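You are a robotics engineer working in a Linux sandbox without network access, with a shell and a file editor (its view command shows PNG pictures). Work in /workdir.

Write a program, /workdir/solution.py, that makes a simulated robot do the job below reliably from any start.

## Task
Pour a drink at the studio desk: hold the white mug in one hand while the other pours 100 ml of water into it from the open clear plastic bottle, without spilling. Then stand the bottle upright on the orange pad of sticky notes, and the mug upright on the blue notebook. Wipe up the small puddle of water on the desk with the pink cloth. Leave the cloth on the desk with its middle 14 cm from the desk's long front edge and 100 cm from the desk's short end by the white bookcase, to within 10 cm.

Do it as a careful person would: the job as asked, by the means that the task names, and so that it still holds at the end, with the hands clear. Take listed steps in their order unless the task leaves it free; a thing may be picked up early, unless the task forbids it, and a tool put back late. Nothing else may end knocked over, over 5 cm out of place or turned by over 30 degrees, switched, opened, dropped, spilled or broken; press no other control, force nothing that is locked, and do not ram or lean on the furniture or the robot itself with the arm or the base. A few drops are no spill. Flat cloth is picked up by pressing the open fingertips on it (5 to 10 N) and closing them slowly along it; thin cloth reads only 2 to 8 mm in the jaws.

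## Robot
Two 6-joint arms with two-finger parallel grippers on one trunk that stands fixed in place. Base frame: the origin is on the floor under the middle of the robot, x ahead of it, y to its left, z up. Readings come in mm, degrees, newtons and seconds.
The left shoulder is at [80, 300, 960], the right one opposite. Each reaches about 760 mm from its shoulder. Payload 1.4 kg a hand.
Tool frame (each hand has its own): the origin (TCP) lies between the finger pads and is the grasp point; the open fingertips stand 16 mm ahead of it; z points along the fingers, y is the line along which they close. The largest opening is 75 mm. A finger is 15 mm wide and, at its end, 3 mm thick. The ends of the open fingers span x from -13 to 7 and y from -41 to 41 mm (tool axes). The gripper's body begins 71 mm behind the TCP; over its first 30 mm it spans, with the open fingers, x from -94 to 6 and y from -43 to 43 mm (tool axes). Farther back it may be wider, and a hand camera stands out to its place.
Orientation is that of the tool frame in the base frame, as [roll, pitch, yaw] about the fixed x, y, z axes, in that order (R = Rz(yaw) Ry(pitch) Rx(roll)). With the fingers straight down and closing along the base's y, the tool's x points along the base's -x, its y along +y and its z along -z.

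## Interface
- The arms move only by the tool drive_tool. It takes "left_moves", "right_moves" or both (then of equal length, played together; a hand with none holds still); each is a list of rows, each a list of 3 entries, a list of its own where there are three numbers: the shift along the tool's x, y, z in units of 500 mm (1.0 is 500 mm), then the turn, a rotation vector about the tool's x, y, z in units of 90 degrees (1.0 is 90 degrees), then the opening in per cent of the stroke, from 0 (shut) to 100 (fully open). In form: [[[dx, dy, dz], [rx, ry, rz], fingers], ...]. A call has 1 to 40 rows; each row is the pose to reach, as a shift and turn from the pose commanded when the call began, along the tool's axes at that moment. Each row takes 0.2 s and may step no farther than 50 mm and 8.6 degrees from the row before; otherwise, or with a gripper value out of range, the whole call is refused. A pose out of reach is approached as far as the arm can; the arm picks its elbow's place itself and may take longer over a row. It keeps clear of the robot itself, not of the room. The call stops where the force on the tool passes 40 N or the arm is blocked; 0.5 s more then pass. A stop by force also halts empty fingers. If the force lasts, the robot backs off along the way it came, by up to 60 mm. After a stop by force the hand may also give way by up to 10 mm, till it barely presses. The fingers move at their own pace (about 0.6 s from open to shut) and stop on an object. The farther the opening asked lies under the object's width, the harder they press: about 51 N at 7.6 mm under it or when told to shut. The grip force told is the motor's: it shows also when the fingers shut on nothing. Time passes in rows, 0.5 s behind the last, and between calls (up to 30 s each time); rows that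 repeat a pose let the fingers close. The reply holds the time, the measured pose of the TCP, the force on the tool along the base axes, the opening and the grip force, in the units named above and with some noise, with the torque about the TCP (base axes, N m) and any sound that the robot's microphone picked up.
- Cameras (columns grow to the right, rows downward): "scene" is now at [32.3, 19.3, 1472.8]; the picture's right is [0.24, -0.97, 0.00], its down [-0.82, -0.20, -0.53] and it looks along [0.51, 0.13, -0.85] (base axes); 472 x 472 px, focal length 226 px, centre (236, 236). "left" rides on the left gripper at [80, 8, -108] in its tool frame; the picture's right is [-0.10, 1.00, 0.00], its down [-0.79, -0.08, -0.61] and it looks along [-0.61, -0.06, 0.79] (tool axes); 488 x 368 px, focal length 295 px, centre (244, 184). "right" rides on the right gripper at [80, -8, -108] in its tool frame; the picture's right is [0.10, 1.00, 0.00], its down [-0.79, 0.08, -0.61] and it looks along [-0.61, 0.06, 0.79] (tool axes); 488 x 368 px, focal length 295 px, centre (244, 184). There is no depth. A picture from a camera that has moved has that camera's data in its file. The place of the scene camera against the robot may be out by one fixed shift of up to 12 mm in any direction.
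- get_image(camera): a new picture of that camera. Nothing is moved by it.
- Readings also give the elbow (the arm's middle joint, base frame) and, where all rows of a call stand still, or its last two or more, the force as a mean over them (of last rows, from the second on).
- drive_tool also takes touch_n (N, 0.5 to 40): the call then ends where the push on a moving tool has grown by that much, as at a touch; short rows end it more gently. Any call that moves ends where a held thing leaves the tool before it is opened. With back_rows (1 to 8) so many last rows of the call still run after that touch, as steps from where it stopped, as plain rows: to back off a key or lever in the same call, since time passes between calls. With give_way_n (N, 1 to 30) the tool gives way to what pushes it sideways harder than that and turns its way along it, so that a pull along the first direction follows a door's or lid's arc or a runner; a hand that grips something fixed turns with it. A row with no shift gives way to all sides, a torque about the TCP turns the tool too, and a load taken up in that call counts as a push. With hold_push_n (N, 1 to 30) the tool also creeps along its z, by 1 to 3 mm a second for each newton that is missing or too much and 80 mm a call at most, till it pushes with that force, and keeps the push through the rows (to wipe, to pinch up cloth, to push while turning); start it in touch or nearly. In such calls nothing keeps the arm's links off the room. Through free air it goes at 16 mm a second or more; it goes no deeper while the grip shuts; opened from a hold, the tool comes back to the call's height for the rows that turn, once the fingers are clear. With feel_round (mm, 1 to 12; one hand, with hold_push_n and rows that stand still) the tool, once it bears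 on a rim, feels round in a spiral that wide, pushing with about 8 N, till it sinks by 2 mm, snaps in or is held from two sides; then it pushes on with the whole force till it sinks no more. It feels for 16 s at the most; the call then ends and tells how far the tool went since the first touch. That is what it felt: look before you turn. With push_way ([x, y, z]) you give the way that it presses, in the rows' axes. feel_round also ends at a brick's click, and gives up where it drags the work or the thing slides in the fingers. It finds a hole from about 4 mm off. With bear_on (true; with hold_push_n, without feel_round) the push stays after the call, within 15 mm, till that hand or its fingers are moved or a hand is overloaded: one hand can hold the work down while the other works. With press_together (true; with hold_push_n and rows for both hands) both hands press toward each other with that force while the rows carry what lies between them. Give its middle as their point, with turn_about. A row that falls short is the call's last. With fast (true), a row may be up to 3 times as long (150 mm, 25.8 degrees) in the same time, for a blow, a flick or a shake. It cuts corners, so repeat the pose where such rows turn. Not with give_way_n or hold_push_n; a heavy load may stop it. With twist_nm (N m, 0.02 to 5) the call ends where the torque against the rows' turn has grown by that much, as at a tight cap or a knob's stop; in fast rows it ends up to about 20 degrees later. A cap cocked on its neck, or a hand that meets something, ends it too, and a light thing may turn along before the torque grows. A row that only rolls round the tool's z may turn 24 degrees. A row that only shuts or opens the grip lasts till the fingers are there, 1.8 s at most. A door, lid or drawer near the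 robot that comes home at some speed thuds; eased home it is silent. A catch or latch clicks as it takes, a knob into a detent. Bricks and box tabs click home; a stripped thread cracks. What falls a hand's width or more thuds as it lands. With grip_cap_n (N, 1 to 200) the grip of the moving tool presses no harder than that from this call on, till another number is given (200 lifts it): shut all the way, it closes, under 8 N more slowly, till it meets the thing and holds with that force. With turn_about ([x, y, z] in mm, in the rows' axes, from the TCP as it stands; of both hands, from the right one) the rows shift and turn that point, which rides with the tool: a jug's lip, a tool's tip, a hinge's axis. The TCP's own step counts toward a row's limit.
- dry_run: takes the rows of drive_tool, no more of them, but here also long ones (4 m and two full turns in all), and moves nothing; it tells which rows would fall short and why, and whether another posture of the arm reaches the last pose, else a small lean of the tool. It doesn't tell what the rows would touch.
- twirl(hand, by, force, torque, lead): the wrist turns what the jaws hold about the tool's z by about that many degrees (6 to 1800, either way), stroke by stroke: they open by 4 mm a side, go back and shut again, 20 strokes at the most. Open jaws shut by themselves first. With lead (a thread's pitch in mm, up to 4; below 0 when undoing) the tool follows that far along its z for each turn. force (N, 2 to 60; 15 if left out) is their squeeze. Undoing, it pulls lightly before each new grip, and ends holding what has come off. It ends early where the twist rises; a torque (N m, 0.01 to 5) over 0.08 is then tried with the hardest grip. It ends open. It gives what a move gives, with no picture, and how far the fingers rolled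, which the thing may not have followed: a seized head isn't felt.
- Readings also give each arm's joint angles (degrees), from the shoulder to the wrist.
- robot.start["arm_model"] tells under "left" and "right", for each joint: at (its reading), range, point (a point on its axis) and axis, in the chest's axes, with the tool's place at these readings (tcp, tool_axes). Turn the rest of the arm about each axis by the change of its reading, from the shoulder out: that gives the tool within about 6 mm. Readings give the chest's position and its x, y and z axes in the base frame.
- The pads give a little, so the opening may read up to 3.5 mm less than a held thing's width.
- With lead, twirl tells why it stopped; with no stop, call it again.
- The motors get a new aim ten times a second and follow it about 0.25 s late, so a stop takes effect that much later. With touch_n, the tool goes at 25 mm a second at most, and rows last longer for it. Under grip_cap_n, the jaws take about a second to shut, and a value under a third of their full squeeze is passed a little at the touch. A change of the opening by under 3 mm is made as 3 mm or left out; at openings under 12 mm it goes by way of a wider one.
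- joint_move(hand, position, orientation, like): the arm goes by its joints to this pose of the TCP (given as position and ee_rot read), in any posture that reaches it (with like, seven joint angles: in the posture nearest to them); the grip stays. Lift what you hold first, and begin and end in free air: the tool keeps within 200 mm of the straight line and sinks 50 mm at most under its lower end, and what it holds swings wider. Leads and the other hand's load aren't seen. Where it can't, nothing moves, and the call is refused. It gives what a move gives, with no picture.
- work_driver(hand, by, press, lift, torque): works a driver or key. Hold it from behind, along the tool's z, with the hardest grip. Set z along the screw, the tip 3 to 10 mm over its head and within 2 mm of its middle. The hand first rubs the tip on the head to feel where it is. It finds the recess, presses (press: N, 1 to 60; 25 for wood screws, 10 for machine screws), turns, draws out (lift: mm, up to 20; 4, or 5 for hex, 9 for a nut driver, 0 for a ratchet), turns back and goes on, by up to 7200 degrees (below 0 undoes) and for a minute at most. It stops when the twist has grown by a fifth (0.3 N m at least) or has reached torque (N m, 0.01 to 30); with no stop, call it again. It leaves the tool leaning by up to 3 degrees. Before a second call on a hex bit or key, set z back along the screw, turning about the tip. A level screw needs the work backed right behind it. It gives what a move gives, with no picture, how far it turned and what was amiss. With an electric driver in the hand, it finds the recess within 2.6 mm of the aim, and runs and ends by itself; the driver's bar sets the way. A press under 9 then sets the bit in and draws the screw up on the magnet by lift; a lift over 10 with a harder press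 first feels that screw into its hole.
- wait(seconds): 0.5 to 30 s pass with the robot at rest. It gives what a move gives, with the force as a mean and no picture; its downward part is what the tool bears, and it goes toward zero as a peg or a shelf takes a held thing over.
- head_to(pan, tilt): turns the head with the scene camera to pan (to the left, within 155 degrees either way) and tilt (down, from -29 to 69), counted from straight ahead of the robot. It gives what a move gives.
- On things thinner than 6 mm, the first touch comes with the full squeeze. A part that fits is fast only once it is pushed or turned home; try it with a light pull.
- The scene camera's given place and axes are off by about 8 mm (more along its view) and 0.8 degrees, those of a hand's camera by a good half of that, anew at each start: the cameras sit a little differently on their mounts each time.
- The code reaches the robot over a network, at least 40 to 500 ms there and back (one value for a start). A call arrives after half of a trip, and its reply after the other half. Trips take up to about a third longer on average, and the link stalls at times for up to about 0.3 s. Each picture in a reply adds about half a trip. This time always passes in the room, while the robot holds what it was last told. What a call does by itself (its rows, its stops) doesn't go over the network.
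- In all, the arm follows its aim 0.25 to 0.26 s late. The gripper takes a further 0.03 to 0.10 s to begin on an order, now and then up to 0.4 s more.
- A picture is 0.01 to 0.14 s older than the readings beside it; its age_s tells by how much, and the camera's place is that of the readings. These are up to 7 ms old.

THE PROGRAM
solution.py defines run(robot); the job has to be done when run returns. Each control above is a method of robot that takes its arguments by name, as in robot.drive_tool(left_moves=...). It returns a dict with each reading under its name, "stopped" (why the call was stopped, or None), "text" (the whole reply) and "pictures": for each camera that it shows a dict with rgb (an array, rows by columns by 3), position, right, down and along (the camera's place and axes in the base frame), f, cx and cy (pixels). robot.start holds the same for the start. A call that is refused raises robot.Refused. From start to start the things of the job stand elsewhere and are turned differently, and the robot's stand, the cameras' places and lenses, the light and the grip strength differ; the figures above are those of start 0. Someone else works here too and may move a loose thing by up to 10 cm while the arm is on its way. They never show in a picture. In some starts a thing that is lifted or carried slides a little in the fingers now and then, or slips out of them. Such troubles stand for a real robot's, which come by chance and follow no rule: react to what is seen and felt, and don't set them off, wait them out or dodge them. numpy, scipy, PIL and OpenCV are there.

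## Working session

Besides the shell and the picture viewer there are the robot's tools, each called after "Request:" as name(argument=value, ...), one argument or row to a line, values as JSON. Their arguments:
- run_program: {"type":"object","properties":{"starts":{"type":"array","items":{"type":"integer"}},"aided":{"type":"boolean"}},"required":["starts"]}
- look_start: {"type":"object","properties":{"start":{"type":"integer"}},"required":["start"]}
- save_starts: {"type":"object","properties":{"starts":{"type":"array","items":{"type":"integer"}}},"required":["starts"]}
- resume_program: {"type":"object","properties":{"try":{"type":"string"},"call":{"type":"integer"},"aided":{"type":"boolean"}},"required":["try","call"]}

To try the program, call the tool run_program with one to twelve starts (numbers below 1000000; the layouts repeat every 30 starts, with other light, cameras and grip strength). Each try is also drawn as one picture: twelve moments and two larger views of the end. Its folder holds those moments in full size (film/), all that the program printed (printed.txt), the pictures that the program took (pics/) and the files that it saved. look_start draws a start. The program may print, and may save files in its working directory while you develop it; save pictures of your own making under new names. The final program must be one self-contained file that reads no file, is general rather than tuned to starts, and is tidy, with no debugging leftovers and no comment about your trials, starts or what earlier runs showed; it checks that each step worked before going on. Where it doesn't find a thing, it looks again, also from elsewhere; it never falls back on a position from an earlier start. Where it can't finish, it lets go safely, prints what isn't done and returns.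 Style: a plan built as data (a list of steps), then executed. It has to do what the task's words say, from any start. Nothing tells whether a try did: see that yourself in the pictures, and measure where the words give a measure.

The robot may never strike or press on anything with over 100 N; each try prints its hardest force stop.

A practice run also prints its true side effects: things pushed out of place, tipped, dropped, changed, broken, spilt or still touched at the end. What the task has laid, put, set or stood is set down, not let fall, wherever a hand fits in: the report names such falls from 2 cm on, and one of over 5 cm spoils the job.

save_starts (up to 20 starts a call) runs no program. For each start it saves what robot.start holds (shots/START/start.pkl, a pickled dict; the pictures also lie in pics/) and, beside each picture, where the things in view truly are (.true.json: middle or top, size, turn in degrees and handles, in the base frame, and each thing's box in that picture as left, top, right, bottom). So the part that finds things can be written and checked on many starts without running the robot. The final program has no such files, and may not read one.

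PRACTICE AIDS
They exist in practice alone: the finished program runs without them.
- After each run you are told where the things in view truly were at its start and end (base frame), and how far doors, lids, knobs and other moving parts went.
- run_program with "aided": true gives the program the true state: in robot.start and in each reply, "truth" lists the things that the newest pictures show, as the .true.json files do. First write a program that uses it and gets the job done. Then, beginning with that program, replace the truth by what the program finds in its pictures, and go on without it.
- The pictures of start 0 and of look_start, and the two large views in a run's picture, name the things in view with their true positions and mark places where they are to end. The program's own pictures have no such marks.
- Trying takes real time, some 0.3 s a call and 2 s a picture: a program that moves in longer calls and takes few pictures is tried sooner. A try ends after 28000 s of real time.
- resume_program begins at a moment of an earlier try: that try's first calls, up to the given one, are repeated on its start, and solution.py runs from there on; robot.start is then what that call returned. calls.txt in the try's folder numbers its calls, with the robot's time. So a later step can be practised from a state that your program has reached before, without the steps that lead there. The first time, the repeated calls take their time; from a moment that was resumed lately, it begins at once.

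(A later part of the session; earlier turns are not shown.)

```bash
cd /workdir && cat src/a_geo.py src/c_rig.py src/z_tap.py
```

```text
"""Pour a drink at the studio desk, put bottle and mug in their places, and wipe up the puddle.

Lengths are in mm and angles in degrees; a pose is a 4 x 4 matrix in the robot's base frame.
The left hand holds the mug by its rim, so that its camera sees the water rise; the right hand pours.
"""
import copy
from collections import namedtuple
from contextlib import suppress
from itertools import cycle

import cv2
import numpy as np
from scipy.spatial.transform import Rotation as Rot

DESK_Z = 750.0
MUG_R, MUG_INNER, MUG_H, MUG_FLOOR = 39.0, 35.0, 95.0, 6.0
BOTTLE_R, BOTTLE_H = 32.0, 213.0
LABEL = (65.2, 114.5)
RING_R, RING_INNER, RING = 14.7, 13.4, (198.8, 201.7)
PAD = (76.0, 76.0, 10.0)
NOTEBOOK = (148.0, 210.0, 17.0)
STROKE = 75.0
WORK_AREA = np.array([560.0, 0.0, 0.0])
UP = np.array([0.0, 0.0, 1.0])


class Trouble(Exception):
    """A step did not work."""


# ---------------------------------------------------------------- geometry

def normed(v):
    return v / np.maximum(np.linalg.norm(v, axis=-1, keepdims=True), 1e-9)


def length(v):
    return float(np.linalg.norm(v))


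def at(point, z):
    return np.array([point[0], point[1], z], float)


def toward(angle):
    return np.array([np.cos(np.radians(angle)), np.sin(np.radians(angle)), 0.0])


def bearing(v):
    return float(np.degrees(np.arctan2(v[1], v[0])))


def wrapped(angle):
    return (angle + 180) % 360 - 180


def lean_of(axis):
    return float(np.degrees(np.arccos(np.clip(axis[2], -1, 1))))


def turn(vector):
    return cv2.Rodrigues(np.radians(np.asarray(vector, float)))[0]


def turn_of(R):
    return Rot.from_matrix(R).as_rotvec(degrees=True)


def upright(axis):
    """The least turn that sets an axis upright."""
    return turn(normed(np.cross(axis, UP)) * lean_of(axis))


def pose(R, p):
    T = np.eye(4)
    T[:3, :3], T[:3, 3] = R, p
    return T


def placed(T, points):
    return np.asarray(points, float) @ T[:3, :3].T + T[:3, 3]


def shifted(T, shift):
    return pose(T[:3, :3], T[:3, 3] + shift)


def backed(T, distance):
    return shifted(T, -distance * T[:3, 2])


def between(A, B, share):
    R = turn(share * turn_of(B[:3, :3] @ A[:3, :3].T)) @ A[:3, :3]
    return pose(R, A[:3, 3] + share * (B[:3, 3] - A[:3, 3]))


def apart(A, B):
    """The shift and the turn between two poses."""
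    return length(B[:3, 3] - A[:3, 3]), length(turn_of(B[:3, :3] @ A[:3, :3].T))


def pointing(heading, pitch=90.0):
    """Tool axes with the fingers along a heading, pitched below the horizon, and the camera behind or under them."""
    return turn(heading * UP) @ turn([0, pitch - 90, 0]) @ np.diag([-1.0, 1.0, -1.0])


# ---------------------------------------------------------------- arms and their errors

class Arm:
    """One arm's chain of joints. Its error is an offset of each joint and a shift of the whole."""

    TURNING = [0, 1, 3, 4, 5, 6]

    def __init__(self, start, hand):
        model, chest = start["arm_model"][hand], np.array(start["chest position"])
        self.home = np.array(model["at"])[self.TURNING]
        self.range = np.array(model["range"])[self.TURNING]
        self.points = np.array(model["point"])[self.TURNING] + chest
        self.axes = normed(np.array(model["axis"])[self.TURNING])
        self.home_tool = pose(Rot.from_matrix(np.array(model["tool_axes"]).T).as_matrix(), model["tcp"] + chest)
        self.foot = at(self.points[0], 0)
        self.error = np.zeros(9)
        home_miss = np.column_stack([np.radians(np.cross(self.axes, self.home_tool[:3, 3] - self.points)).T, np.eye(3)])
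        self.prior = np.vstack([np.diag(1 / np.array([1.2, 1.6, 1.0, 4.0, 2.2, 2.8, 15, 15, 15])), home_miss / 4.5])

    def chain(self, joints, error):
        """The tool's pose, and a point on and the direction of each joint's axis."""
        R, p, points, axes = np.eye(3), error[6:], [], []
        for point, axis, angle in zip(self.points, self.axes, joints + error[:6] - self.home):
            points.append(R @ point + p)
            axes.append(R @ axis)
            R = R @ turn(axis * angle)
            p = points[-1] - R @ point
        return pose(R, p) @ self.home_tool, np.array(points), np.array(axes)

    def tool(self, joints):
        return self.chain(joints, self.error)[0]

    def as_read(self, joints):
        return self.chain(joints, np.zeros(9))[0]

    def reach(self, goal, near=None, margin=0.5, error=None):
        """The joint readings that bring the tool nearest to a pose, and by how much it misses."""
        joints = np.array(self.home if near is None else near, float)
        low, high = self.range[:, 0] + margin, self.range[:, 1] - margin
        for _ in range(40):
            T, points, axes = self.chain(joints, self.error if error is None else error)
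            miss = np.r_[goal[:3, 3] - T[:3, 3], 100 * cv2.Rodrigues(goal[:3, :3] @ T[:3, :3].T)[0].ravel()]
            J = np.vstack([np.cross(axes, T[:3, 3] - points).T, 100 * axes.T])
            for _ in range(2):
                step = np.degrees(np.linalg.solve(J.T @ J + 30 * np.eye(6), J.T @ miss))
                J = J * ~(((joints <= low) & (step < 0)) | ((joints >= high) & (step > 0)))
            last, joints = joints, np.clip(joints + step * min(1, 20 / max(np.abs(step).max(), 1e-9)), low, high)
            if np.abs(joints - last).max() < 0.005:
                break
        return joints, length(miss)

    def can_reach(self, goal, margin=2.0):
        return self.reach(goal, margin=margin)[1] < 0.5


class Head:
    """The scene camera. Its error is a turn on its mount and a shift."""

    def __init__(self):
        self.error = np.zeros(6)
        self.prior = np.diag(1 / np.array([0.6, 0.6, 0.6, 9, 9, 9]))

    def view_of(self, picture):
        given = camera_pose(picture)
        return View(picture, self.chain(given, self.error)[0], "scene", given)

    def chain(self, given, error):
        T = pose(given[:3, :3] @ turn(error[:3]), given[:3, 3] + error[3:])
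        return T, np.tile(T[:3, 3], (3, 1)), T[:3, :3].T


Sighting = namedtuple("Sighting", "camera reading centre axis weights lean spot level")


class Survey:
    """Fits the errors of the arms and the scene camera to all sightings of things that stand upright on the desk."""

    def __init__(self, carriers):
        self.carriers = carriers
        self.sightings = []
        self.spots = []
        self.spot_of = {}
        self.expected = {}

    def expect(self, name, place):
        """A thing has been moved; it should now stand about here."""
        self.spot_of.pop(name, None)
        self.expected[name] = place

    def place(self, name):
        return np.array(self.spots[self.spot_of[name]] if name in self.spot_of else self.expected.get(name, WORK_AREA))

    def add(self, name, view, centre, axis, level, lean):
        """Take in a sighting; a thing that is not where it was counts as moved."""
        T = self.carriers[view.camera].chain(view.reading, self.carriers[view.camera].error)[0]
        sight, distance = normed(centre - view.p), length(centre - view.p)
        along_sight = np.outer(sight, sight)
        weights = (np.eye(3) - along_sight) / (1.2 + 0.5 * distance / view.f) + along_sight / (1.2 + (distance / 180) ** 3)
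        new = Sighting(view.camera, view.reading, placed(np.linalg.inv(T), centre), axis @ T[:3, :3], weights, lean,
                       len(self.spots), level)
        choices = [(new, self.spots + [at(centre, level)], 14.0)]
        if name in self.spot_of:
            choices.append((new._replace(spot=self.spot_of[name]), self.spots, 0.0))
        fits = [(*self.fit(self.sightings + [sighting], spots), sighting, price) for sighting, spots, price in choices]
        _, errors, self.spots, sighting, _ = min(fits, key=lambda fit: fit[0] + fit[4])
        for camera, error in errors.items():
            self.carriers[camera].error = error
        self.sightings.append(sighting)
        self.spot_of[name] = sighting.spot

    def fit(self, sightings, spots):
        sizes = np.cumsum([0] + [len(carrier.error) for carrier in self.carriers.values()])
        part = {camera: slice(*sizes[i:i + 2]) for i, camera in enumerate(self.carriers)}
        x = np.concatenate([carrier.error for carrier in self.carriers.values()] + [spot[:2] for spot in spots])
        for _ in range(4):
            rows, misses = [], []
            for camera, carrier in self.carriers.items():
                rows.append(np.zeros((len(carrier.prior), len(x))))
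                rows[-1][:, part[camera]] = carrier.prior
                misses.append(carrier.prior @ x[part[camera]])
            for seen in sightings:
                T, points, axes = self.carriers[seen.camera].chain(seen.reading, x[part[seen.camera]])
                centre, axis = placed(T, seen.centre), T[:3, :3] @ seen.axis
                spot = slice(sizes[-1] + 2 * seen.spot, sizes[-1] + 2 * seen.spot + 2)
                lean_miss = np.degrees(axis[:2]) / seen.lean
                trust = (1 + lean_miss @ lean_miss / 4) ** -0.5
                J = np.zeros((5, len(x)))
                J[:3, part[seen.camera]] = seen.weights @ np.column_stack([np.radians(np.cross(axes, centre - points)).T, np.eye(3)])
                J[3:, part[seen.camera]] = np.pad(np.cross(axes, axis).T[:2], ((0, 0), (0, 3))) * trust / seen.lean
                J[:3, spot] = -seen.weights[:, :2]
                rows.append(J)
                misses.append(np.r_[seen.weights @ (centre - at(x[spot], seen.level)), trust * lean_miss])
            J, miss = np.vstack(rows), np.concatenate(misses)
            step = np.linalg.solve(J.T @ J, -J.T @ miss)
            x = x + step
        spots = [at(xy, spot[2]) for xy, spot in zip(x[sizes[-1]:].reshape(-1, 2), spots)]
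        return length(miss + J @ step) ** 2, {camera: x[part[camera]] for camera in part}, spots




# ---------------------------------------------------------------- the robot

FRICTION = np.array([0.2, 0.55, 0.4, 0.36, 0.32, 0.34])
COMPLIANCE = np.array([0.72, 0.72, 0.72, 2.9, 5.7, 5.7])
ROW_TIME, ROW_LIMIT, CALL_ROWS = 0.2, (48.0, 8.2), 40
TIPS = np.array([0.0, 0.0, 16.0])
HAND_BODY = np.array([(x, y, z) for x in (-98, 10) for y in (-54, 54) for z in (-110, -47)], float)
HAND_HULL = np.array([(x, y * side, z) for side in (-1, 0, 1) for x, y, z in (
    (0, 41, 16), (-30, 47, -15), (-60, 54, -47), (-94, 54, -71), (-45, 54, -71), (6, 54, -56), (55, 25, -90), (100, 25, -95))])


class Link:
    """The robot and its latest readings."""

    def __init__(self, robot):
        self.robot, self.reply = robot, robot.start

    def call(self, name, **arguments):
        try:
            reply = getattr(self.robot, name)(**arguments)
        except self.robot.Refused as refusal:
            raise Trouble(f"{name} was refused: {refusal}") from refusal
        if "left_joint angles" in reply:
            self.reply = reply
        return reply

    def picture(self, camera):
        return self.call("get_image", camera=camera)["pictures"][camera]


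class Hand:
    """Moves and pictures in true poses. The motors' aim leads the soft joints by their friction and their sag."""

    def __init__(self, link, name):
        self.link, self.name = link, name
        self.arm = Arm(link.reply, name)
        self.aim = self.joints
        self.opening = 100.0
        self.way_out = []
        self.bear(0.0)
        R = Rot.from_euler("xyz", link.reply[name + "_ee_rot"], degrees=True).as_matrix()
        self.given_mount = np.linalg.inv(pose(R, link.reply[name + "_position"])) @ camera_pose(link.reply["pictures"][name])
        self.mount = self.given_mount

    @property
    def joints(self):
        return np.array(self.link.reply[self.name + "_joint angles"])[Arm.TURNING]

    @property
    def tool(self):
        return self.arm.tool(self.joints)

    @property
    def width(self):
        return self.link.reply[self.name + "_width"]

    def view_of(self, picture):
        joints = self.arm.reach(camera_pose(picture) @ np.linalg.inv(self.given_mount), self.joints, -5, np.zeros(9))[0]
        view = View(picture, self.arm.tool(joints) @ self.mount, self.name, joints)
        view.hide_hand(self.arm.tool(joints), self.width)
        return view

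    def look(self):
        return self.view_of(self.link.picture(self.name))

    def bodies(self):
        """Sets of points that enclose the hand and the links of its arm."""
        T, points, _ = self.arm.chain(self.joints, self.arm.error)
        ball = 55 * np.vstack([np.eye(3), -np.eye(3)])
        ends = [*points[1:5], placed(T, (0, 0, -110))]
        return [placed(T, HAND_HULL)] + [np.vstack([a + ball, b + ball]) for a, b in zip(ends, ends[1:])]

    def downward(self, tips, heading):
        """The steepest pose within reach that has the fingertips at a place."""
        across = toward(bearing(tips - self.arm.foot) - 90)
        for lean in range(0, 60, 5):
            R = turn(lean * across) @ pointing(heading)
            if self.arm.can_reach(pose(R, at(tips, max(tips[2], DESK_Z + 60)) - R @ TIPS)):
                break
        return pose(R, tips - R @ TIPS)

    def bear(self, weight, point=(0.0, 0.0, 0.0)):
        """From the next move on, hold up a weight (N) at a point of the tool; below 0, press down with it."""
        self.weight, self.weight_point, self.trim = weight, point, np.zeros(6)

    def relax(self):
        """Aim at where the arm is, so that it stays there when the fingers open."""
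        self.bear(0.0)
        self.drive(np.linspace(self.aim, self.joints, 3)[1:])

    def sag(self, joints):
        T, points, axes = self.arm.chain(joints, self.arm.error)
        torques = (axes * np.cross(placed(T, self.weight_point) - points, self.weight * UP)).sum(1) / 1000
        return COMPLIANCE * torques + self.trim

    def paced(self, path, speed):
        """Joint readings along a path, one for each row, gently started and ended."""
        poses = [self.arm.as_read(joints) for joints in path]
        way = np.cumsum([0] + [max(*np.multiply(apart(A, B), (1, 5.8)), 1e-6) for A, B in zip(poses, poses[1:])])
        count = int(np.ceil(way[-1] * np.pi / 2 / (ROW_TIME * speed)))
        marks = way[-1] * (1 - np.cos(np.pi * np.arange(1, count + 1) / count)) / 2
        return np.column_stack([np.interp(marks, way, column) for column in np.transpose(path)])

    def follow(self, path, speed=180.0, touching=False):
        """Drive through a list of joint readings, after taking up any change of the load."""
        start = last = self.joints
        slack = self.aim - start - self.sag(start)
        lead = np.clip(slack, -FRICTION, FRICTION)
        ramp = int(np.abs(slack - lead).max() / 0.35)
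        aims = list(np.linspace(self.aim, self.aim - slack + lead, ramp + 1)[1:])
        for joints in self.paced([start, *path, *[start] * (len(path) == 0)], speed):
            lead = np.clip(lead + 8 * (joints - last), -FRICTION, FRICTION)
            aims.append(joints + lead + self.sag(joints))
            last = joints
        self.drive(np.clip(aims, self.arm.range[:, 0] + 0.1, self.arm.range[:, 1] - 0.1))
        if touching:
            return
        slack = self.aim - self.joints - self.sag(self.joints)
        miss = slack - np.where(np.abs(last - start) > 0.3, lead, np.clip(slack, -FRICTION, FRICTION))
        if self.weight:
            self.trim = np.clip(self.trim + 0.7 * miss, -3, 3)
        else:
            self.aim = self.aim - np.sign(miss) * np.maximum(np.abs(miss) - 0.25, 0.3 * np.abs(miss))

    def drive(self, aims):
        poses = [self.arm.as_read(self.aim)]
        for goal in map(self.arm.as_read, aims):
            last, count = poses[-1], int(1 + max(np.divide(apart(poses[-1], goal), ROW_LIMIT)))
            poses += [between(last, goal, (k + 1) / count) for k in range(count)]
        self.aim = aims[-1]
        for first in range(0, len(poses) - 1, CALL_ROWS):
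            steps = np.linalg.inv(poses[first]) @ poses[first + 1:first + 1 + CALL_ROWS]
            rows = [[(step[:3, 3] / 500).tolist(), (turn_of(step[:3, :3]) / 90).tolist(), self.opening] for step in steps]
            stopped = self.link.call("drive_tool", **{self.name + "_moves": rows})["stopped"]
            if stopped:
                if "left the tool" in stopped:
                    self.bear(0.0)
                self.aim = self.joints + self.sag(self.joints)
                raise Trouble(f"the {self.name} arm stopped: {stopped}")

    def move(self, *poses, **options):
        """Drive the tool on straight lines through poses."""
        path, last = [self.joints], self.tool
        for goal in poses:
            count = int(1 + max(np.divide(apart(last, goal), (25, 5))))
            for k in range(count):
                path.append(self.arm.reach(between(last, goal, (k + 1) / count), path[-1])[0])
            if np.greater(apart(self.arm.tool(path[-1]), goal), (8, 12)).any():
                raise Trouble(f"a pose is out of the {self.name} arm's reach")
            last = goal
        self.follow(path[1:], **options)

    def settle(self, *poses, within=2.0, **options):
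        """Move, and make up for what the soft joints leave undone."""
        self.move(*poses, **options)
        for _ in range(2):
            if max(np.multiply(apart(self.tool, poses[-1]), (1, 2))) > within:
                self.move(poses[-1], speed=60)

    def swing(self, goal, **options):
        """Go to a pose by turning all joints evenly."""
        self.follow(np.linspace(self.joints, self.arm.reach(goal, self.joints)[0], 13)[1:], **options)

    def back_out(self):
        """Leave by the poses that were noted on the way in."""
        poses, self.way_out = self.way_out, []
        if poses:
            self.move(poses[0], speed=70, touching=True)
            self.move(*poses[1:])

    def fingers(self, *widths, **options):
        """Open or close the fingers through widths, one a row."""
        rows = [[[0, 0, 0], [0, 0, 0], float(np.clip(100 * width / STROKE, 0, 100))] for width in widths]
        self.opening = rows[-1][2]
        if self.link.call("drive_tool", **{self.name + "_moves": rows}, **options)["stopped"]:
            self.aim = self.joints
            self.link.call("drive_tool", **{self.name + "_moves": rows[-1:] * 4})


# ---- dev only
import pickle, time, traceback
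np.set_printoptions(precision=1, suppress=True, linewidth=200)
class Tap:
    def __init__(s, robot):
        s.rb = robot; s.start = robot.start; s.Refused = robot.Refused; s.log = [('start', None, robot.start)]; s.notes = []; s.lines = []
    def __getattr__(s, name):
        def f(**kw):
            r = getattr(s.rb, name)(**kw); s.log.append((name, kw, r))
            if r.get('stopped') or r.get('sounds'): note('!!', name, r.get('stopped'), r.get('sounds'))
            return r
        return f
TAP = None
def note(*a):
    if TAP: TAP.lines.append(' '.join(str(round(float(x), 2) if isinstance(x, (float, np.floating)) else x) for x in (len(TAP.log) - 1, *a)))
def keep(tag, **kw):
    if TAP: TAP.notes.append((len(TAP.log) - 1, tag, pickle.loads(pickle.dumps(kw))))
def off(name, T):
    for t in TAP.log[-1][2].get('truth') or []:
        if t['name'] == {'bottle': 'water bottle'}.get(name, name):
            c = placed(T, (0, 0, 106.5 if name == 'bottle' else -47.5))
            return f"T{np.array(t['centre']) - (19 * toward(t['yaw']) if name == 'mug' else 0) - c} {t.get('tilt', 0)}/{lean_of(T[:3, 2]):.0f}"
    return ''
def final_note(job):
    v = job.left.look(); T = job.left.arm.tool(v.reading) @ job.held['mug']; f = THINGS['mug'].refine(v, T[:3, 3], T[:3, 2], 3, 2)
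    R = upright(f.axes[:, 2]); v.p = f.centre + R @ (v.p - f.centre); v.R = R @ v.R
    h, c = water_level(v, pose(np.eye(3), f.centre)); note('FINAL', (h - MUG_FLOOR) * ML_PER_MM, c, f.score, off('mug', T))
_run, _print = run, print
def print(*a): note('##', *a); _print(len(TAP.log) - 1, *a)
def run(robot):
    global TAP
    TAP = Tap(robot)
    try: _run(TAP)
    except Exception: _print(traceback.format_exc()[-900:])
    finally:
        pickle.dump(TAP.log, open('log.pkl', 'wb')); pickle.dump(TAP.notes, open('notes.pkl', 'wb')); open('notes.txt', 'w').write('\n'.join(TAP.lines) + '\n')
```

```bash
cd /workdir && sed -n 300,412p src/d_job.py
```

```text
    def free_spot(self):
        """A place on the bare desk where the left hand reaches the mug from straight above."""
        def room(place):
            return min(self.beyond("notebook", place), self.beyond("pad", place), self.clearance(place[None], ["bottle"]) - 30,
                       110 - abs(placed(np.linalg.inv(self.desk), place)[1] - 130), 70) - 0.01 * length(place - self.pose_of("mug")[:3, 3])

        foot = at(self.left.arm.foot, DESK_Z)
        return max((foot + radius * toward(way) for radius in range(430, 511, 20) for way in range(-60, 10, 2)), key=room)

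    def take_mug(self):
        """The camera sees into the mug only from straight above, so a far mug is first brought nearer."""
        self.make_room("bottle")
        if self.pinch_mug() < 80:
            spot = self.free_spot()
            self.carry("mug", spot, self.heading_of("mug"))
            self.stand("mug", spot)
            self.pinch_mug()

    def mug_heading(self):
        """The heading over the notebook that turns the mug's handle away from where the cloth is used and left."""
        place = self.survey.place("notebook")
        away = bearing(-self.desk[:3, 0] - self.desk[:3, 1]) - HANDLE_WAYS[np.argmax(self.handle)]
        headings = bearing(place - self.left.arm.foot) + np.arange(-60, 76, 15)
        return min(headings, key=lambda heading: max(abs(wrapped(heading - away)), 70) + 0.1 * abs(heading - 30))

    # ------------------------------------------------------------ taking the bottle

    def bottle_pose(self, pitch, back=0.0, up=0.0):
        place = self.survey.place("bottle")
        heading = bearing(place - self.right.arm.foot)
        R = pointing(heading, pitch)
        return pose(R, place + (BOTTLE_GRIP_HEIGHT + up) * UP + BOTTLE_GRIP_DEPTH * R[:, 2] - back * toward(heading))

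    def take_bottle(self):
        hand = self.right
        self.make_room("mug")
        self.sight_flat(self.locate("bottle"), "pad", 130)
        for stage in ((25, 130, 40), (BOTTLE_GRIP_PITCH, 100, 16), (BOTTLE_GRIP_PITCH, 62, 10), (BOTTLE_GRIP_PITCH, 62, 10)):
            place = self.survey.place("bottle")
            hand.way_out.insert(0, self.bottle_pose(*stage))
            hand.settle(hand.way_out[0], within=4 if stage[1] > 70 else 2)
            if not self.sight(hand.look(), "bottle", 130) or length(self.survey.place("bottle") - place) > 20:
                raise Trouble("the bottle is no longer where it was")
            if stage[1] < 70 and length(self.survey.place("bottle") - place) < 1.5:
                break
        place, grasp = self.survey.place("bottle"), self.bottle_pose(BOTTLE_GRIP_PITCH)
        hand.move(grasp, speed=60)
        view = hand.look()
        fit = THINGS["bottle"].refine(view, place, UP, 5, 2)
        keep("sight", name="bottle", fit=tuple(fit), T=pose(view.R, view.p), camera=hand.name)
        note("at", hand.tool[:3, 3] - grasp[:3, 3], fit.score, fit.centre - place, off("bottle", pose(np.eye(3), place)))
        if fit.score < 0.35:
            raise Trouble("the bottle is not between the fingers")
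        hand.fingers(*[0] * 8, grip_cap_n=BOTTLE_GRIP_N)
        self.held["bottle"] = np.linalg.inv(hand.tool) @ pose(turn(bearing(place - hand.arm.foot) * UP), place)
        self.held["bottle"][1, 3] = 0.0
        self.lift("bottle")

    # ------------------------------------------------------------ pouring

    def tipped(self, lip, tilt):
        """The right tool's pose that tips the bottle to the left of the pouring heading, with its lip at a place."""
        spin = 22 * min(1, tilt / 70)
        R = turn(self.heading * UP) @ turn([-tilt, 0, 0]) @ turn([0, 0, spin])
        return pose(R, lip - R @ (BOTTLE_H * UP + 12 * toward(90 - spin))) @ np.linalg.inv(self.held["bottle"])

    def over_rim(self, rim, short, tilt):
        """The right tool's pose that has the tipped bottle's lip above a rim, short of its middle."""
        above = np.interp(tilt, (66, 72, 85, 100), (39, 34, 27, 23))
        return self.tipped(rim + turn(self.heading * UP) @ (-4, -short, above) - self.miss, tilt)

    def measure(self, view):
        """The water in the held mug, in ml; none shows where its edge is not seen."""
        level, clearness = water_level(view, self.left.arm.tool(view.reading) @ self.held["mug"])
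        note("level", level, clearness)
        return (level - MUG_FLOOR) * ML_PER_MM if clearness > 0.35 else 0.0

    def sight_neck(self, view, reach=0):
        """Learn how far the left camera sees the bottle's neck from where the right arm has it."""
        T = self.pose_of("bottle")
        ring = placed(T, np.mean(RING) * UP) + self.miss
        fit = NECK.refine(view, ring, T[:3, 2], 4, 2)
        if reach or fit.score < NECK.least + 0.1:
            fit = best_of([fit, NECK.close_by(view, ring, T[:3, 2], 2, reach or 20)])
        keep("neck", fit=tuple(fit), T=pose(view.R, view.p), mug=self.pose_of("mug"))
        note("neck", fit.score, fit.centre - ring + self.miss, lean_of(T[:3, 2]), off("bottle", T))
        if fit.score < NECK.least:
            return False
        change = fit.centre - ring
        self.miss = self.miss + change * (1.0 if reach else 0.6 if length(change) > 3.5 else 0.0)
        return True

    def check_seat(self):
        """A bottle that has slid far in the fingers would bring the hand too near the mug, so it is taken anew."""
        neck, place = BOTTLE_H * UP, self.survey.place("bottle")
        meant = placed(np.linalg.inv(self.bottle_pose(BOTTLE_GRIP_PITCH)), place + neck)
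        note("SEAT", placed(self.held["bottle"], neck) - meant)
        if length(placed(self.held["bottle"], neck) - meant) > 20:
            self.put_back("bottle")
            raise Trouble("the bottle has slid in the fingers")

    def meet(self):
        """Tip the bottle to short of pouring, then bring the mug under its lip along the left camera's line of sight."""
        front = placed(self.desk, np.column_stack([np.arange(-1300, -700, 5.0), np.full(120, 140), np.zeros(120)]))
        spot = min(front, key=lambda place: abs(length(at(place, 0) - self.left.arm.foot) - 440))
        self.heading, self.miss = bearing(spot - self.right.arm.foot) - 8, np.zeros(3)
        side, rim = toward(self.heading + 90), at(spot, CARRY_Z + MUG_H)
        self.carry("bottle", spot - 200 * side, self.heading)
        self.check_seat()
        meeting = self.holding("mug", at(spot, CARRY_Z), self.heading - 15)
        sight = normed(rim - 36 * side + 40 * UP - (meeting @ self.left.mount)[:3, 3])
        self.carry("mug", spot - 80 * sight, self.heading - 15, CARRY_Z - 80 * sight[2])
```

```bash
cd /workdir && cat src/b_vis.py; cat dev/rep.py
```

```text
# ---------------------------------------------------------------- pictures

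def paint(red_green, green_blue, spread):
    """A feature that is the brightness where the colour is the given one."""
    def feature(r, g, b):
        off = (r - g - red_green) ** 2 + (g - b - green_blue) ** 2
        return np.exp(np.maximum(r, b) - 0.5 * (off / spread ** 2) ** 2) / 140
    return feature


FEATURES = {
    "light": lambda r, g, b: 0.6 * r + 0.4 * g,
    "orange": lambda r, g, b: np.minimum(r - b, 4 * (r - g) + 0.15),
    "green": lambda r, g, b: g - 0.5 * np.maximum(r, b) - 0.5 * r,
    "warm": lambda r, g, b: r - b,
    "water": lambda r, g, b: b - 0.6 * r,
    "pad": paint(0.25, 0.33, 0.17),
    "notebook": paint(-0.54, -0.55, 0.24),
    "cloth": paint(0.22, -0.15, 0.15),
}


def camera_pose(picture):
    axes = np.array([picture["right"], picture["down"], picture["along"]], float).T
    return pose(Rot.from_matrix(axes).as_matrix(), picture["position"])


class View:
    """One picture, the pose of its camera, and which of its pixels the hand leaves open."""

    def __init__(self, picture, T, camera, reading):
        self.rgb = np.asarray(picture["rgb"])
        self.R, self.p = T[:3, :3], T[:3, 3]
        self.camera, self.reading = camera, reading
        self.f = float(picture["f"])
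        self.c = np.array([picture["cx"], picture["cy"]], float) - 0.5
        self.open = np.ones(self.rgb.shape[:2], np.float32)
        self.cache = {}

    def feature(self, name, blur):
        if blur not in self.cache:
            smooth = cv2.GaussianBlur(self.rgb.astype(np.float32), (0, 0), blur)
            self.cache[blur] = np.log(smooth + 12).transpose(2, 0, 1)
        if (name, blur) not in self.cache:
            self.cache[name, blur] = FEATURES[name](*self.cache[blur]).astype(np.float32)
        return self.cache[name, blur]

    def project(self, points):
        local = (points - self.p) @ self.R
        return self.c + self.f * local[..., :2] / np.maximum(local[..., 2:], 5.0)

    def on_level(self, uv, z):
        uv = (np.asarray(uv, float) - self.c) / self.f
        ray = np.concatenate([uv, np.ones_like(uv[..., :1])], -1) @ self.R.T
        return self.p + ray * (z - self.p[2]) / np.minimum(ray[..., 2:], -1e-3)

    def hull(self, points):
        mask = np.zeros_like(self.open)
        cv2.fillConvexPoly(mask, cv2.convexHull(np.round(np.clip(self.project(points), -3000, 3000)).astype(np.int32)), 1.0)
        return mask

    def without(self, bodies):
        """The same view with the pixels closed that these sets of points cover."""
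        view = copy.copy(self)
        for points in bodies:
            view.open = view.open * (1 - self.hull(points))
        return view

    def hide_hand(self, tool, width):
        finger = np.array([(6, -1, 18), (-9, -1, 18), (6, 5, 18), (8, 8, -15), (8, 19, -55), (8, -1, -55), (-61, -1, -47)], float)
        body = [(x, side * (width / 2 + 19), z) for x, z in ((6, -56), (6, -90), (-60, -47), (-94, -71)) for side in (-1, 1)]
        for part in (body, finger + (0, width / 2, 0), (finger + (0, width / 2, 0)) * (1, -1, 1)):
            self.open *= 1 - self.hull(placed(tool, part))

    def pixel_at(self, point):
        return length(point - self.p) / self.f


def sample(image, uv, outside=cv2.BORDER_REPLICATE):
    flat = np.ascontiguousarray(uv.reshape(-1, uv.shape[-2], 2), np.float32)
    values = cv2.remap(image, flat, None, cv2.INTER_LINEAR, borderMode=outside)
    return values.reshape(uv.shape[:-1] + image.shape[2:])


class Outline:
    """Edge points of a model; across each, one feature rises (with a contrast below 0: rises or falls)."""

    def __init__(self):
        self.parts = []

    def add(self, points, way, feature, contrast, weight=1.0):
        self.parts.append((points, normed(np.broadcast_to(way, points.shape)), feature, contrast, weight))
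        return self

    def score(self, view, R, p, blur):
        """For each of many poses: how well the points that are in view lie on their edges."""
        total = in_view = 0
        for points, way, feature, contrast, weight in self.parts:
            world = points @ R.transpose(0, 2, 1) + p[:, None]
            uv = view.project(world)
            step = normed(view.project(world + way @ R.transpose(0, 2, 1)) - uv) * (0.4 + blur)
            image = view.feature(feature, blur)
            rise = (sample(image, uv + step) - sample(image, uv - step)) / abs(contrast)
            rise = rise if contrast > 0 else np.abs(rise)
            seen = weight * sample(view.open, uv, cv2.BORDER_CONSTANT)
            total = total + (seen * rise / np.sqrt(1 + np.abs(rise) ** 1.5)).sum(1)
            in_view = in_view + seen.sum(1)
        count = sum(len(part[0]) * part[4] for part in self.parts)
        return total / (0.4 * count + 0.6 * in_view)


def climb(score, start, spread, blurs, prior=None, rounds=7, count=240):
    """Cross-entropy search for the best parameters, from coarse to fine."""
    rng = np.random.default_rng(0)
    best = np.array(start, float)
    cov = np.diag(np.square(spread))
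    for blur in blurs:
        for _ in range(rounds):
            tries = best + rng.standard_normal((count, len(best))) @ np.linalg.cholesky(cov + 1e-8 * np.eye(len(best))).T
            values = score(tries, blur)
            if prior is not None:
                values = values - 0.004 * (((tries - start) / prior) ** 2).sum(1)
            elite = tries[np.argsort(-values)[:count // 8]]
            cov = 0.25 * cov + 0.75 * (elite - best).T @ (elite - best) / len(elite)
            best = elite.mean(0)
        cov = 2 * cov + np.diag(np.square(spread)) * 0.01
    return best, float(score(best[None], blurs[-1])[0])


def grid(centre, reach, step, levels=(0.0,)):
    ticks = np.arange(-(reach // step), reach // step + 1) * step
    offsets = np.stack(np.meshgrid(ticks, ticks, levels), -1).reshape(-1, 3)
    return centre + offsets[np.linalg.norm(offsets[:, :2], axis=1) <= reach]


def peaks(places, values, gap, count):
    found, values = [], values.copy()
    for _ in range(count):
        found.append(places[np.argmax(values)])
        values[np.linalg.norm(places - found[-1], axis=1) < gap] = -np.inf
    return found


def around(radius, z, first=-180, last=180, count=24):
    angle = np.radians(first + (last - first) * (np.arange(count) + 0.5) / count)
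    out = np.stack([np.cos(angle), np.sin(angle), 0 * angle], 1)
    return out * radius + [0, 0, z], out


def flanks(radius, low, high, distance, count):
    angle = np.arccos(min(radius / distance, 0.9))
    out = np.repeat([[np.cos(angle), np.sin(angle), 0], [np.cos(angle), -np.sin(angle), 0]], count, 0)
    return out * radius + np.outer(np.tile(np.linspace(low, high, count), 2), UP), out


def facing(centres, axes, eye):
    """Frames of round things: z along the axis, x toward the eye."""
    z = normed(np.broadcast_to(axes, np.shape(centres)))
    y = normed(np.cross(z, eye - centres))
    return np.stack([np.cross(y, z), y, z], -1)


def seen_from(view, centre, axis):
    offset = view.p - centre
    return length(np.cross(offset, axis)), offset @ axis


def mug_outline(eye):
    """The mug about the middle of its rim, as seen from eye = (distance from the axis, height)."""
    shape = Outline()
    points, out = flanks(MUG_R, -86, -8, eye[0], 12)
    shape.add(points, -out, "light", 0.35)
    points, out = around(MUG_R - 1.0, 1.5 - MUG_H, -70, 70, 14)
    shape.add(points, 0.6 * UP - out, "light", 0.35)
    points, out = around(MUG_R - 0.3, -1.0, 80, 280, 22)
    shape.add(points, -out, "light", 0.35)
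    points, out = around(MUG_R - 0.5, -1.0, -80, 80, 16)
    shape.add(points, -out, "light", 0.12, 0.5)
    points, out = around(MUG_INNER + 0.5, -0.7, -110, 110, 22)
    return shape.add(points, out, "light", 0.2)


def bottle_outline(eye):
    """The bottle about the middle of its foot: from near by its label and neck ring, from afar its water too."""
    shape = Outline()
    points, out = flanks(BOTTLE_R, LABEL[0] + 2, LABEL[1] - 2, eye[0], 12)
    label_top = around(BOTTLE_R, LABEL[1] - 1.5, -72, 72, 16)[0]
    label_foot = around(BOTTLE_R, LABEL[0], -72, 72, 16)[0]
    if np.hypot(*eye) > 650:
        shape.add(points, -out, "light", 0.4).add(label_top, -UP, "light", 0.25, 0.7).add(label_foot, UP, "green", 0.1, 0.5)
        points, out = flanks(BOTTLE_R, 12, LABEL[0] - 5, eye[0], 8)
        shape.add(points, -out, "light", 0.25, 0.6)
        points, out = around(BOTTLE_R - 2, 3, -70, 70, 12)
        shape.add(points, UP - out, "light", 0.25, 0.6)
        points, out = around(BOTTLE_R, LABEL[1], 110, 250, 12)
        shape.add(points, -out, "light", 0.25, 0.6)
        points, out = around(RING_R + 1.5, np.mean(RING), count=16)
        return shape.add(points, -out, "orange", 0.25, 1.6)
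    shape.add(points, -out, "light", -0.25, 0.6).add(points, -out, "orange", -0.12, 0.4)
    shape.add(label_top, -UP, "light", 0.3).add(label_top, UP, "green", 0.1, 0.4)
    shape.add(label_top + 1.5 * UP, -UP, "green", 0.1, 0.4).add(label_foot, UP, "green", 0.15, 1.3)
    shape.add(around(RING_R, RING[0], -65, 65, 8)[0], UP, "orange", 0.2, 1.5)
    shape.add(around(RING_R, RING[1], -65, 65, 8)[0], -UP, "orange", 0.2, 1.5)
    points, out = flanks(RING_R, RING[0] + 1.5, RING[1] - 1.5, eye[0], 2)
    return shape.add(points, -out, "orange", 0.2, 1.5)


def finger_outline():
    """The edges of the open fingers, in tool axes."""
    shape = Outline()
    for side in (np.array([1, 1, 1]), np.array([1, -1, 1])):
        back = np.vstack([np.linspace((2.6, 40.2, 13), (5.4, 42.9, -14), 10), np.linspace((5.5, 43.6, -18), (6, 53.5, -52), 10)])
        shape.add(back * side, side * (0.3, 1, 0), "light", 0.25)
        shape.add(np.linspace((-9, 37.5, 14), (-45, 37.5, -32), 12) * side, side * (0, -1, 0), "light", -0.25, 0.7)
        shape.add(np.linspace((2, 38.5, 16), (3, 39, 16), 3) * side, (0, 0, 1), "light", -0.25)
    return shape


def fit_fingers(views, mount):
    """How far the open fingers truly stand from where a camera on this mount expects them, in tool axes."""
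    shape = finger_outline()
    tools = [pose(view.R, view.p) @ np.linalg.inv(mount) for view in views]

    def score(x, blur):
        return sum(shape.score(view, np.broadcast_to(T[:3, :3], (len(x), 3, 3)), placed(T, x), blur)
                   for view, T in zip(views, tools)) / len(views)

    places = grid(np.zeros(3), 15, 2.5, np.arange(-15, 15.1, 2.5))
    starts = peaks(places, score(places, 2.0), 7, 3)
    return max((climb(score, start, [2, 1.5, 2], (1.5, 0.7)) for start in starts), key=lambda fit: fit[1])


Fit = namedtuple("Fit", "centre axes score")
Doubt = namedtuple("Doubt", "height lean")


def best_of(fits):
    return max(fits, key=lambda fit: fit.score)


def blurs_for(view, point):
    return (2.0, 1.2, 0.7) if view.pixel_at(point) < 2.2 else (1.0, 0.6)


class Round:
    """A round thing: its outline, the height of its origin over its foot, and that of its middle over the origin."""

    def __init__(self, outline, origin, middle, least, lean):
        self.outline, self.origin, self.middle, self.least, self.lean = outline, origin, middle, least, lean

    def score(self, view, centre, axis):
        shape = self.outline(seen_from(view, centre, axis))
        return float(shape.score(view, facing(centre[None], axis, view.p), centre[None], blurs_for(view, centre)[-1])[0])

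    def refine(self, view, centre, axis, shift, lean):
        """Refine place and axis; shift and lean tell how unsure they are (toward the eye, across, along the axis)."""
        shape = self.outline(seen_from(view, centre, axis))
        frame = facing(centre, axis, view.p)

        def poses(x):
            axes = normed(axis + np.radians(x[:, 3:]) @ frame[:, :2].T)
            centres = centre + self.middle * (axis - axes) + x[:, :3] @ frame.T
            return facing(centres, axes, view.p), centres

        spread = np.r_[np.broadcast_to(shift, 3), np.broadcast_to(lean, 2)]
        best, score = climb(lambda x, blur: shape.score(view, *poses(x), blur), np.zeros(5), 0.4 * spread,
                            blurs_for(view, centre)[-2:], spread)
        R, p = poses(best[None])
        return Fit(p[0], R[0], score)

    def search(self, view, places, axis, blur, lean, count):
        shape = self.outline(seen_from(view, places.mean(0), axis))
        values = np.concatenate([shape.score(view, facing(some, axis, view.p), some, blur)
                                 for some in np.array_split(places, 1 + len(places) // 8000)])
        shift = (5, 5, 2 if view.camera == "scene" else 5)
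        return best_of([self.refine(view, place, axis, shift, lean) for place in peaks(places, values, 8, count)])

    def close_by(self, view, near, axis, lean, reach=14):
        """Search finely all round a place."""
        step = max(2.0, 1.5 * view.pixel_at(near))
        levels = np.arange(-reach, reach + 0.1, step) if view.camera != "scene" else (0.0,)
        return self.search(view, grid(near, reach, step, levels), axis, 1.2, lean, 3)

    def in_jaws(self, view, centre, axis):
        """Search between the fingers, where the thing may have slid down or deeper, and swung about its middle."""
        shifts = np.stack(np.meshgrid(np.arange(-22, 7, 1.5), np.arange(-4, 13, 2.0), np.arange(-15, 16, 2.5)), -1).reshape(-1, 3)
        inward = facing(centre, axis, view.p)[:, 0]
        axes = normed(axis + np.radians(shifts[:, 2:]) * inward)
        centres = centre + self.middle * (axis - axes) + shifts[:, :1] * axes + shifts[:, 1:2] * inward
        values = self.outline(seen_from(view, centre, axis)).score(view, facing(centres, axes, view.p), centres, 2.0)
        starts = [(centre, axis)] + [(start[:3], start[3:]) for start in peaks(np.hstack([centres, axes]), values, 8, 3)]
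        return best_of([self.refine(view, *start, (2.5, 1.5, 3), (2, 1.5)) for start in starts])

    def find(self, view, near, reach, doubt):
        """Search round a place for the thing standing upright."""
        fit = self.close_by(view, near, UP, doubt.lean)
        if fit.score < self.least + 0.2:
            blur = blurs_for(view, near)[0]
            step = max(view.pixel_at(near) * blur, reach / 85)
            levels = np.arange(-2 * doubt.height, 2 * doubt.height + 0.1, 4) if view.camera != "scene" else (0.0,)
            places = grid(near, reach, step * (1.5 if len(levels) > 5 else 1), levels)
            fit = best_of([fit, self.search(view, places, UP, blur, doubt.lean, 5)])
        if view.camera == "scene":
            return fit
        axes = [normed(UP + np.radians(doubt.lean) * toward(way)) for way in range(0, 360, 90)]
        middle = fit.centre + self.middle * fit.axes[:, 2]
        return best_of([fit] + [self.refine(view, middle - self.middle * axis, axis, 5, doubt.lean) for axis in axes])


class Slab:
    """A flat box of one colour; its origin is the middle of its top."""

    def __init__(self, size, colour, contrast, least):
        self.size, self.colour, self.origin, self.least, self.lean = size, colour, size[2], least, 30.0
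        self.shape = Outline()
        half = np.array([size[0], size[1], 0]) / 2
        for out, side in (((1, 0, 0), (0, 1, 0)), ((0, 1, 0), (1, 0, 0))):
            for sign in (1, -1):
                middle, run = sign * half * out, 0.88 * half * side
                self.shape.add(np.linspace(middle - run, middle + run, 12), -sign * np.array(out), colour, contrast)

    def find(self, view, near, reach, doubt):
        blurs = blurs_for(view, near)
        places = grid(near, reach, max(1.5 * view.pixel_at(near) * blurs[0], reach / 70))
        colour = sample(view.feature(self.colour, blurs[0]), view.project(places[None]), cv2.BORDER_CONSTANT)[0]
        places = places[np.argsort(-colour)[:700]]
        yaws = np.arange(0, 90 if self.size[0] == self.size[1] else 180, 7.5)
        tries = np.column_stack([np.repeat(places, len(yaws), 0), np.tile(yaws, len(places))])
        spread = np.array([5, 5, doubt.height, 4])

        def score(x, blur):
            return self.shape.score(view, Rot.from_euler("z", x[:, 3:], degrees=True).as_matrix(), x[:, :3], blur)

        stayed = np.column_stack([np.tile(near, (len(yaws), 1)), yaws])
        starts = peaks(tries, score(tries, blurs[0]), 25, 3) + peaks(stayed, score(stayed, blurs[0]), 25, 1)
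        fits = [climb(score, start, 0.6 * spread, blurs, spread) for start in starts]
        best, value = max(fits, key=lambda fit: fit[1] - min(0.1, length(fit[0][:3] - near) / 300))
        return Fit(best[:3], turn(best[3] * UP), value)


THINGS = {
    "mug": Round(mug_outline, MUG_H, -MUG_H / 2, 0.5, 0.9),
    "bottle": Round(bottle_outline, 0.0, 100.0, 0.38, 1.5),
    "pad": Slab(PAD, "pad", 0.6, 0.35),
    "notebook": Slab(NOTEBOOK, "notebook", 0.4, 0.35),
}
BODIES = {
    "mug": np.vstack([around(MUG_R + 3, z)[0] for z in (0, -MUG_H)]),
    "bottle": np.vstack([around(radius + 4, z)[0] for radius, z in ((BOTTLE_R, 0), (BOTTLE_R, 155), (RING_R, BOTTLE_H))]),
}
HANDLE_WAYS = np.arange(0, 360, 5)


def handle_evidence(view, rim):
    """For each bearing: how much a light handle shows there beside the mug's body."""
    free = view.without([rim + BODIES["mug"]]).open
    light = view.feature("light", 1.0)
    bow = np.radians(np.linspace(-60, 75, 16))
    evidence = []
    for way in HANDLE_WAYS:
        line = rim + np.outer(MUG_R + 33 * np.cos(bow), toward(way)) + np.outer(29 * np.sin(bow) - 45, UP)
        uv = view.project(line)
        across = normed(np.gradient(uv, axis=0))[:, ::-1] * (1, -1) * 11 / view.pixel_at(rim)
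        lines = np.stack([uv, uv + across, uv - across])
        values, seen = sample(light, lines), sample(free, lines, cv2.BORDER_CONSTANT)
        beside = (values[1:] * seen[1:]).sum(0) / np.maximum(seen[1:].sum(0), 1e-6)
        seen = seen[0] * (seen[1:].sum(0) > 0.5)
        evidence.append((np.clip(values[0] - beside, -0.6, 0.6) * seen).sum() / (4 + seen.sum()))
    return np.array(evidence)


def neck_outline(eye):
    """The orange ring of the bottle's neck about its middle, seen from the mouth; its far half shows through."""
    shape = Outline()
    for first, side, weight in ((-90, 1, 1.0), (90, -1, 0.6)):
        for radius, sign in ((RING_R, -1), (RING_INNER, 1)):
            points, out = around(radius, sign * side * np.ptp(RING) / 2, first, first + 180, 18)
            across = out - np.outer(out[:, 0] * eye[0] / max(eye[1], 0.2 * eye[0]), UP)
            shape.add(points, sign * across, "orange", 0.3, weight)
    return shape


NECK = Round(neck_outline, 0.0, 0.0, 0.45, None)


def water_level(view, mug):
    """The height of the water over the foot of a mug with this pose, and how clearly its edge shows."""
    rim, axis = mug[:3, 3], mug[:3, 2]
    axes = facing(rim, axis, view.p)
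    heights = np.arange(MUG_FLOOR + 3, 70, 0.25)
    ring = around(MUG_INNER, 0, 100, 260, 60)[0] @ axes.T
    edges = rim + (heights[:, None, None] - MUG_H - ring[:, 2:] / axis[2]) * axis + ring
    uv = view.project(edges)
    across = normed(np.gradient(uv, axis=1))[..., ::-1] * (1, -1)
    across *= 1.2 * np.sign((across * (view.project(edges - axis) - uv)).sum(-1, keepdims=True))
    image = view.feature("water", 0.8)
    seen = sample(view.open * view.hull(around(MUG_INNER - 1.5, 0, count=48)[0] @ axes.T + rim), uv)
    rise = np.clip(sample(image, uv + across) - sample(image, uv - across), -0.08, 0.08) / 0.08
    clearness = np.convolve((rise * seen).sum(1) / (8 + seen.sum(1)), np.hanning(9) / 4, "same")
    return heights[np.argmax(clearness)], clearness.max()


def find_desk(view):
    """The desk's pose: at its front right corner, x along the front edge to that corner, y to the back."""
    warm, light = view.feature("warm", 1.0), view.feature("light", 1.0)

    def step(image, points, out):
        rise = sample(image, view.project(points + 12 * out), cv2.BORDER_REFLECT) - sample(image, view.project(points - 12 * out), cv2.BORDER_REFLECT)
        return np.clip(rise / 0.3, -1, 1).mean(-1)

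    def front(yaw):
        starts = at(WORK_AREA, DESK_Z) - np.arange(-100, 500, 4.0)[:, None] * toward(yaw + 90)
        values = step(warm, starts[:, None] + np.linspace(-350, 550, 60)[:, None] * toward(yaw), -toward(yaw + 90))
        return values.max(), yaw, starts[np.argmax(values)]

    front_score, yaw, start = max((front(yaw) for yaw in np.arange(-100, 0, 0.5)), key=lambda line: line[0])
    corners = start + np.arange(300, 1300, 4.0)[:, None] * toward(yaw)
    ends = corners[:, None] + np.linspace(20, 650, 60)[:, None] * toward(yaw + 90)
    values = (step(warm, ends, toward(yaw)) + step(light, ends, toward(yaw))) / 2
    return pose(turn(yaw * UP), corners[np.argmax(values)]), min(front_score, values.max())


def cloth_patch(view):
    """The points of the largest pink patch, taken to lie on the desk."""
    pink = (view.feature("cloth", 1.0) * view.open > 0.22).astype(np.uint8)
    count, labels, stats, _ = cv2.connectedComponentsWithStats(cv2.morphologyEx(pink, cv2.MORPH_CLOSE, np.ones((3, 3))))
    best = np.zeros((0, 3))
    for label in 1 + np.argsort(-stats[1:, cv2.CC_STAT_AREA])[:4]:
        rough = view.on_level(np.argwhere(labels == label)[:, ::-1].mean(0), DESK_Z + 10)
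        places = grid(rough, 260, 4.0)
        inside = sample((labels == label).astype(np.float32), view.project(places[None]), cv2.BORDER_CONSTANT)[0] > 0.5
        if inside.sum() > len(best) and length(rough[:2]) < 1100:
            best = places[inside]
    return best


def puddle_evidence(view, centres):
    """For each place on the desk: how well a smooth patch with a sharp, closed edge shows round it."""
    radii, ways, contrast = np.arange(9, 56, 1.5), around(1, 0, count=36)[1], 0.08
    uv = view.project(centres[:, None, None] + ways[:, None] * radii[:, None]).reshape(len(centres), -1, 2)
    light = sample(view.feature("light", 0.7), uv).reshape(-1, len(ways), len(radii))
    seen = sample(view.open, uv, cv2.BORDER_CONSTANT).reshape(light.shape)
    drop = light[..., :-2] - light[..., 2:]
    edge = drop[..., 3:-3] - np.maximum(0, (drop[..., :-6] + drop[..., 6:]) / 2)
    rough = np.cumsum(np.minimum(np.abs(drop[..., :-6]), 0.15), -1) / np.arange(1, edge.shape[-1] + 1)
    gain = ((np.clip(edge / contrast, -1, 1) - rough / contrast) * seen[..., 4:-4])[..., 4:]
    best = gain[:, 0]
    for way in range(1, len(ways)):
        padded = np.pad(best, ((0, 0), (3, 3)), constant_values=-99)
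        best = gain[:, way] + np.max([padded[:, k:k + best.shape[1]] - 0.1 * (k - 3) ** 2 for k in range(7)], 0)
    return best.max(1) / len(ways)
# compact report of runs: python3 dev/rep.py RUN
import sys,glob,re
for d in sorted(glob.glob(f'/workdir/runs/{int(sys.argv[1]):03d}_start*'),key=lambda d:int(d.split('start')[1])):
    try: T=open(d+'/notes.txt').read().splitlines()
    except Exception: print(d,'no notes'); continue
    g=lambda k:[l for l in T if len(l.split())>1 and l.split()[1]==k]
    print('==',d.split('start')[1],'| grasp',[' '.join(l.split()[2:4]) for l in g('GRASP')],'| stood',[l.split()[-1] for l in g('STOOD')],'| pud',[' '.join(l.split()[-2:]) for l in g('PUDDLE')],[l.split()[-1] for l in g('LEFT')],'| laid',[l.split('[')[1].split(']')[0] for l in g('LAID')])
    P=[l.split() for l in g('POUR')]
    print('  pour',' '.join(f'{float(p[2]):.0f}:{float(p[3]):.0f}' for p in P if float(p[3])>0),'->',[l.split()[-1] for l in g('POURED')],'final',[' '.join(l.split()[2:5]+l.split()[-1:]) for l in g('FINAL')],'pushed',max([max(abs(float(x)) for x in l.split('[')[1].split(']')[0].split()) for l in g('POUR') if '[' in l]+[0]),'neck min',min([float(l.split()[2]) for l in g('neck')[2:]]+[9]),'mug min',min([float(l.split()[3]) for l in g('held') if 'mug' in l]+[9]),'bottle min',min([float(l.split()[3]) for l in g('held') if 'bottle' in l]+[9]))
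    for l in g('!!')+g('##')[:-1]: print('  ',l[:170])
```

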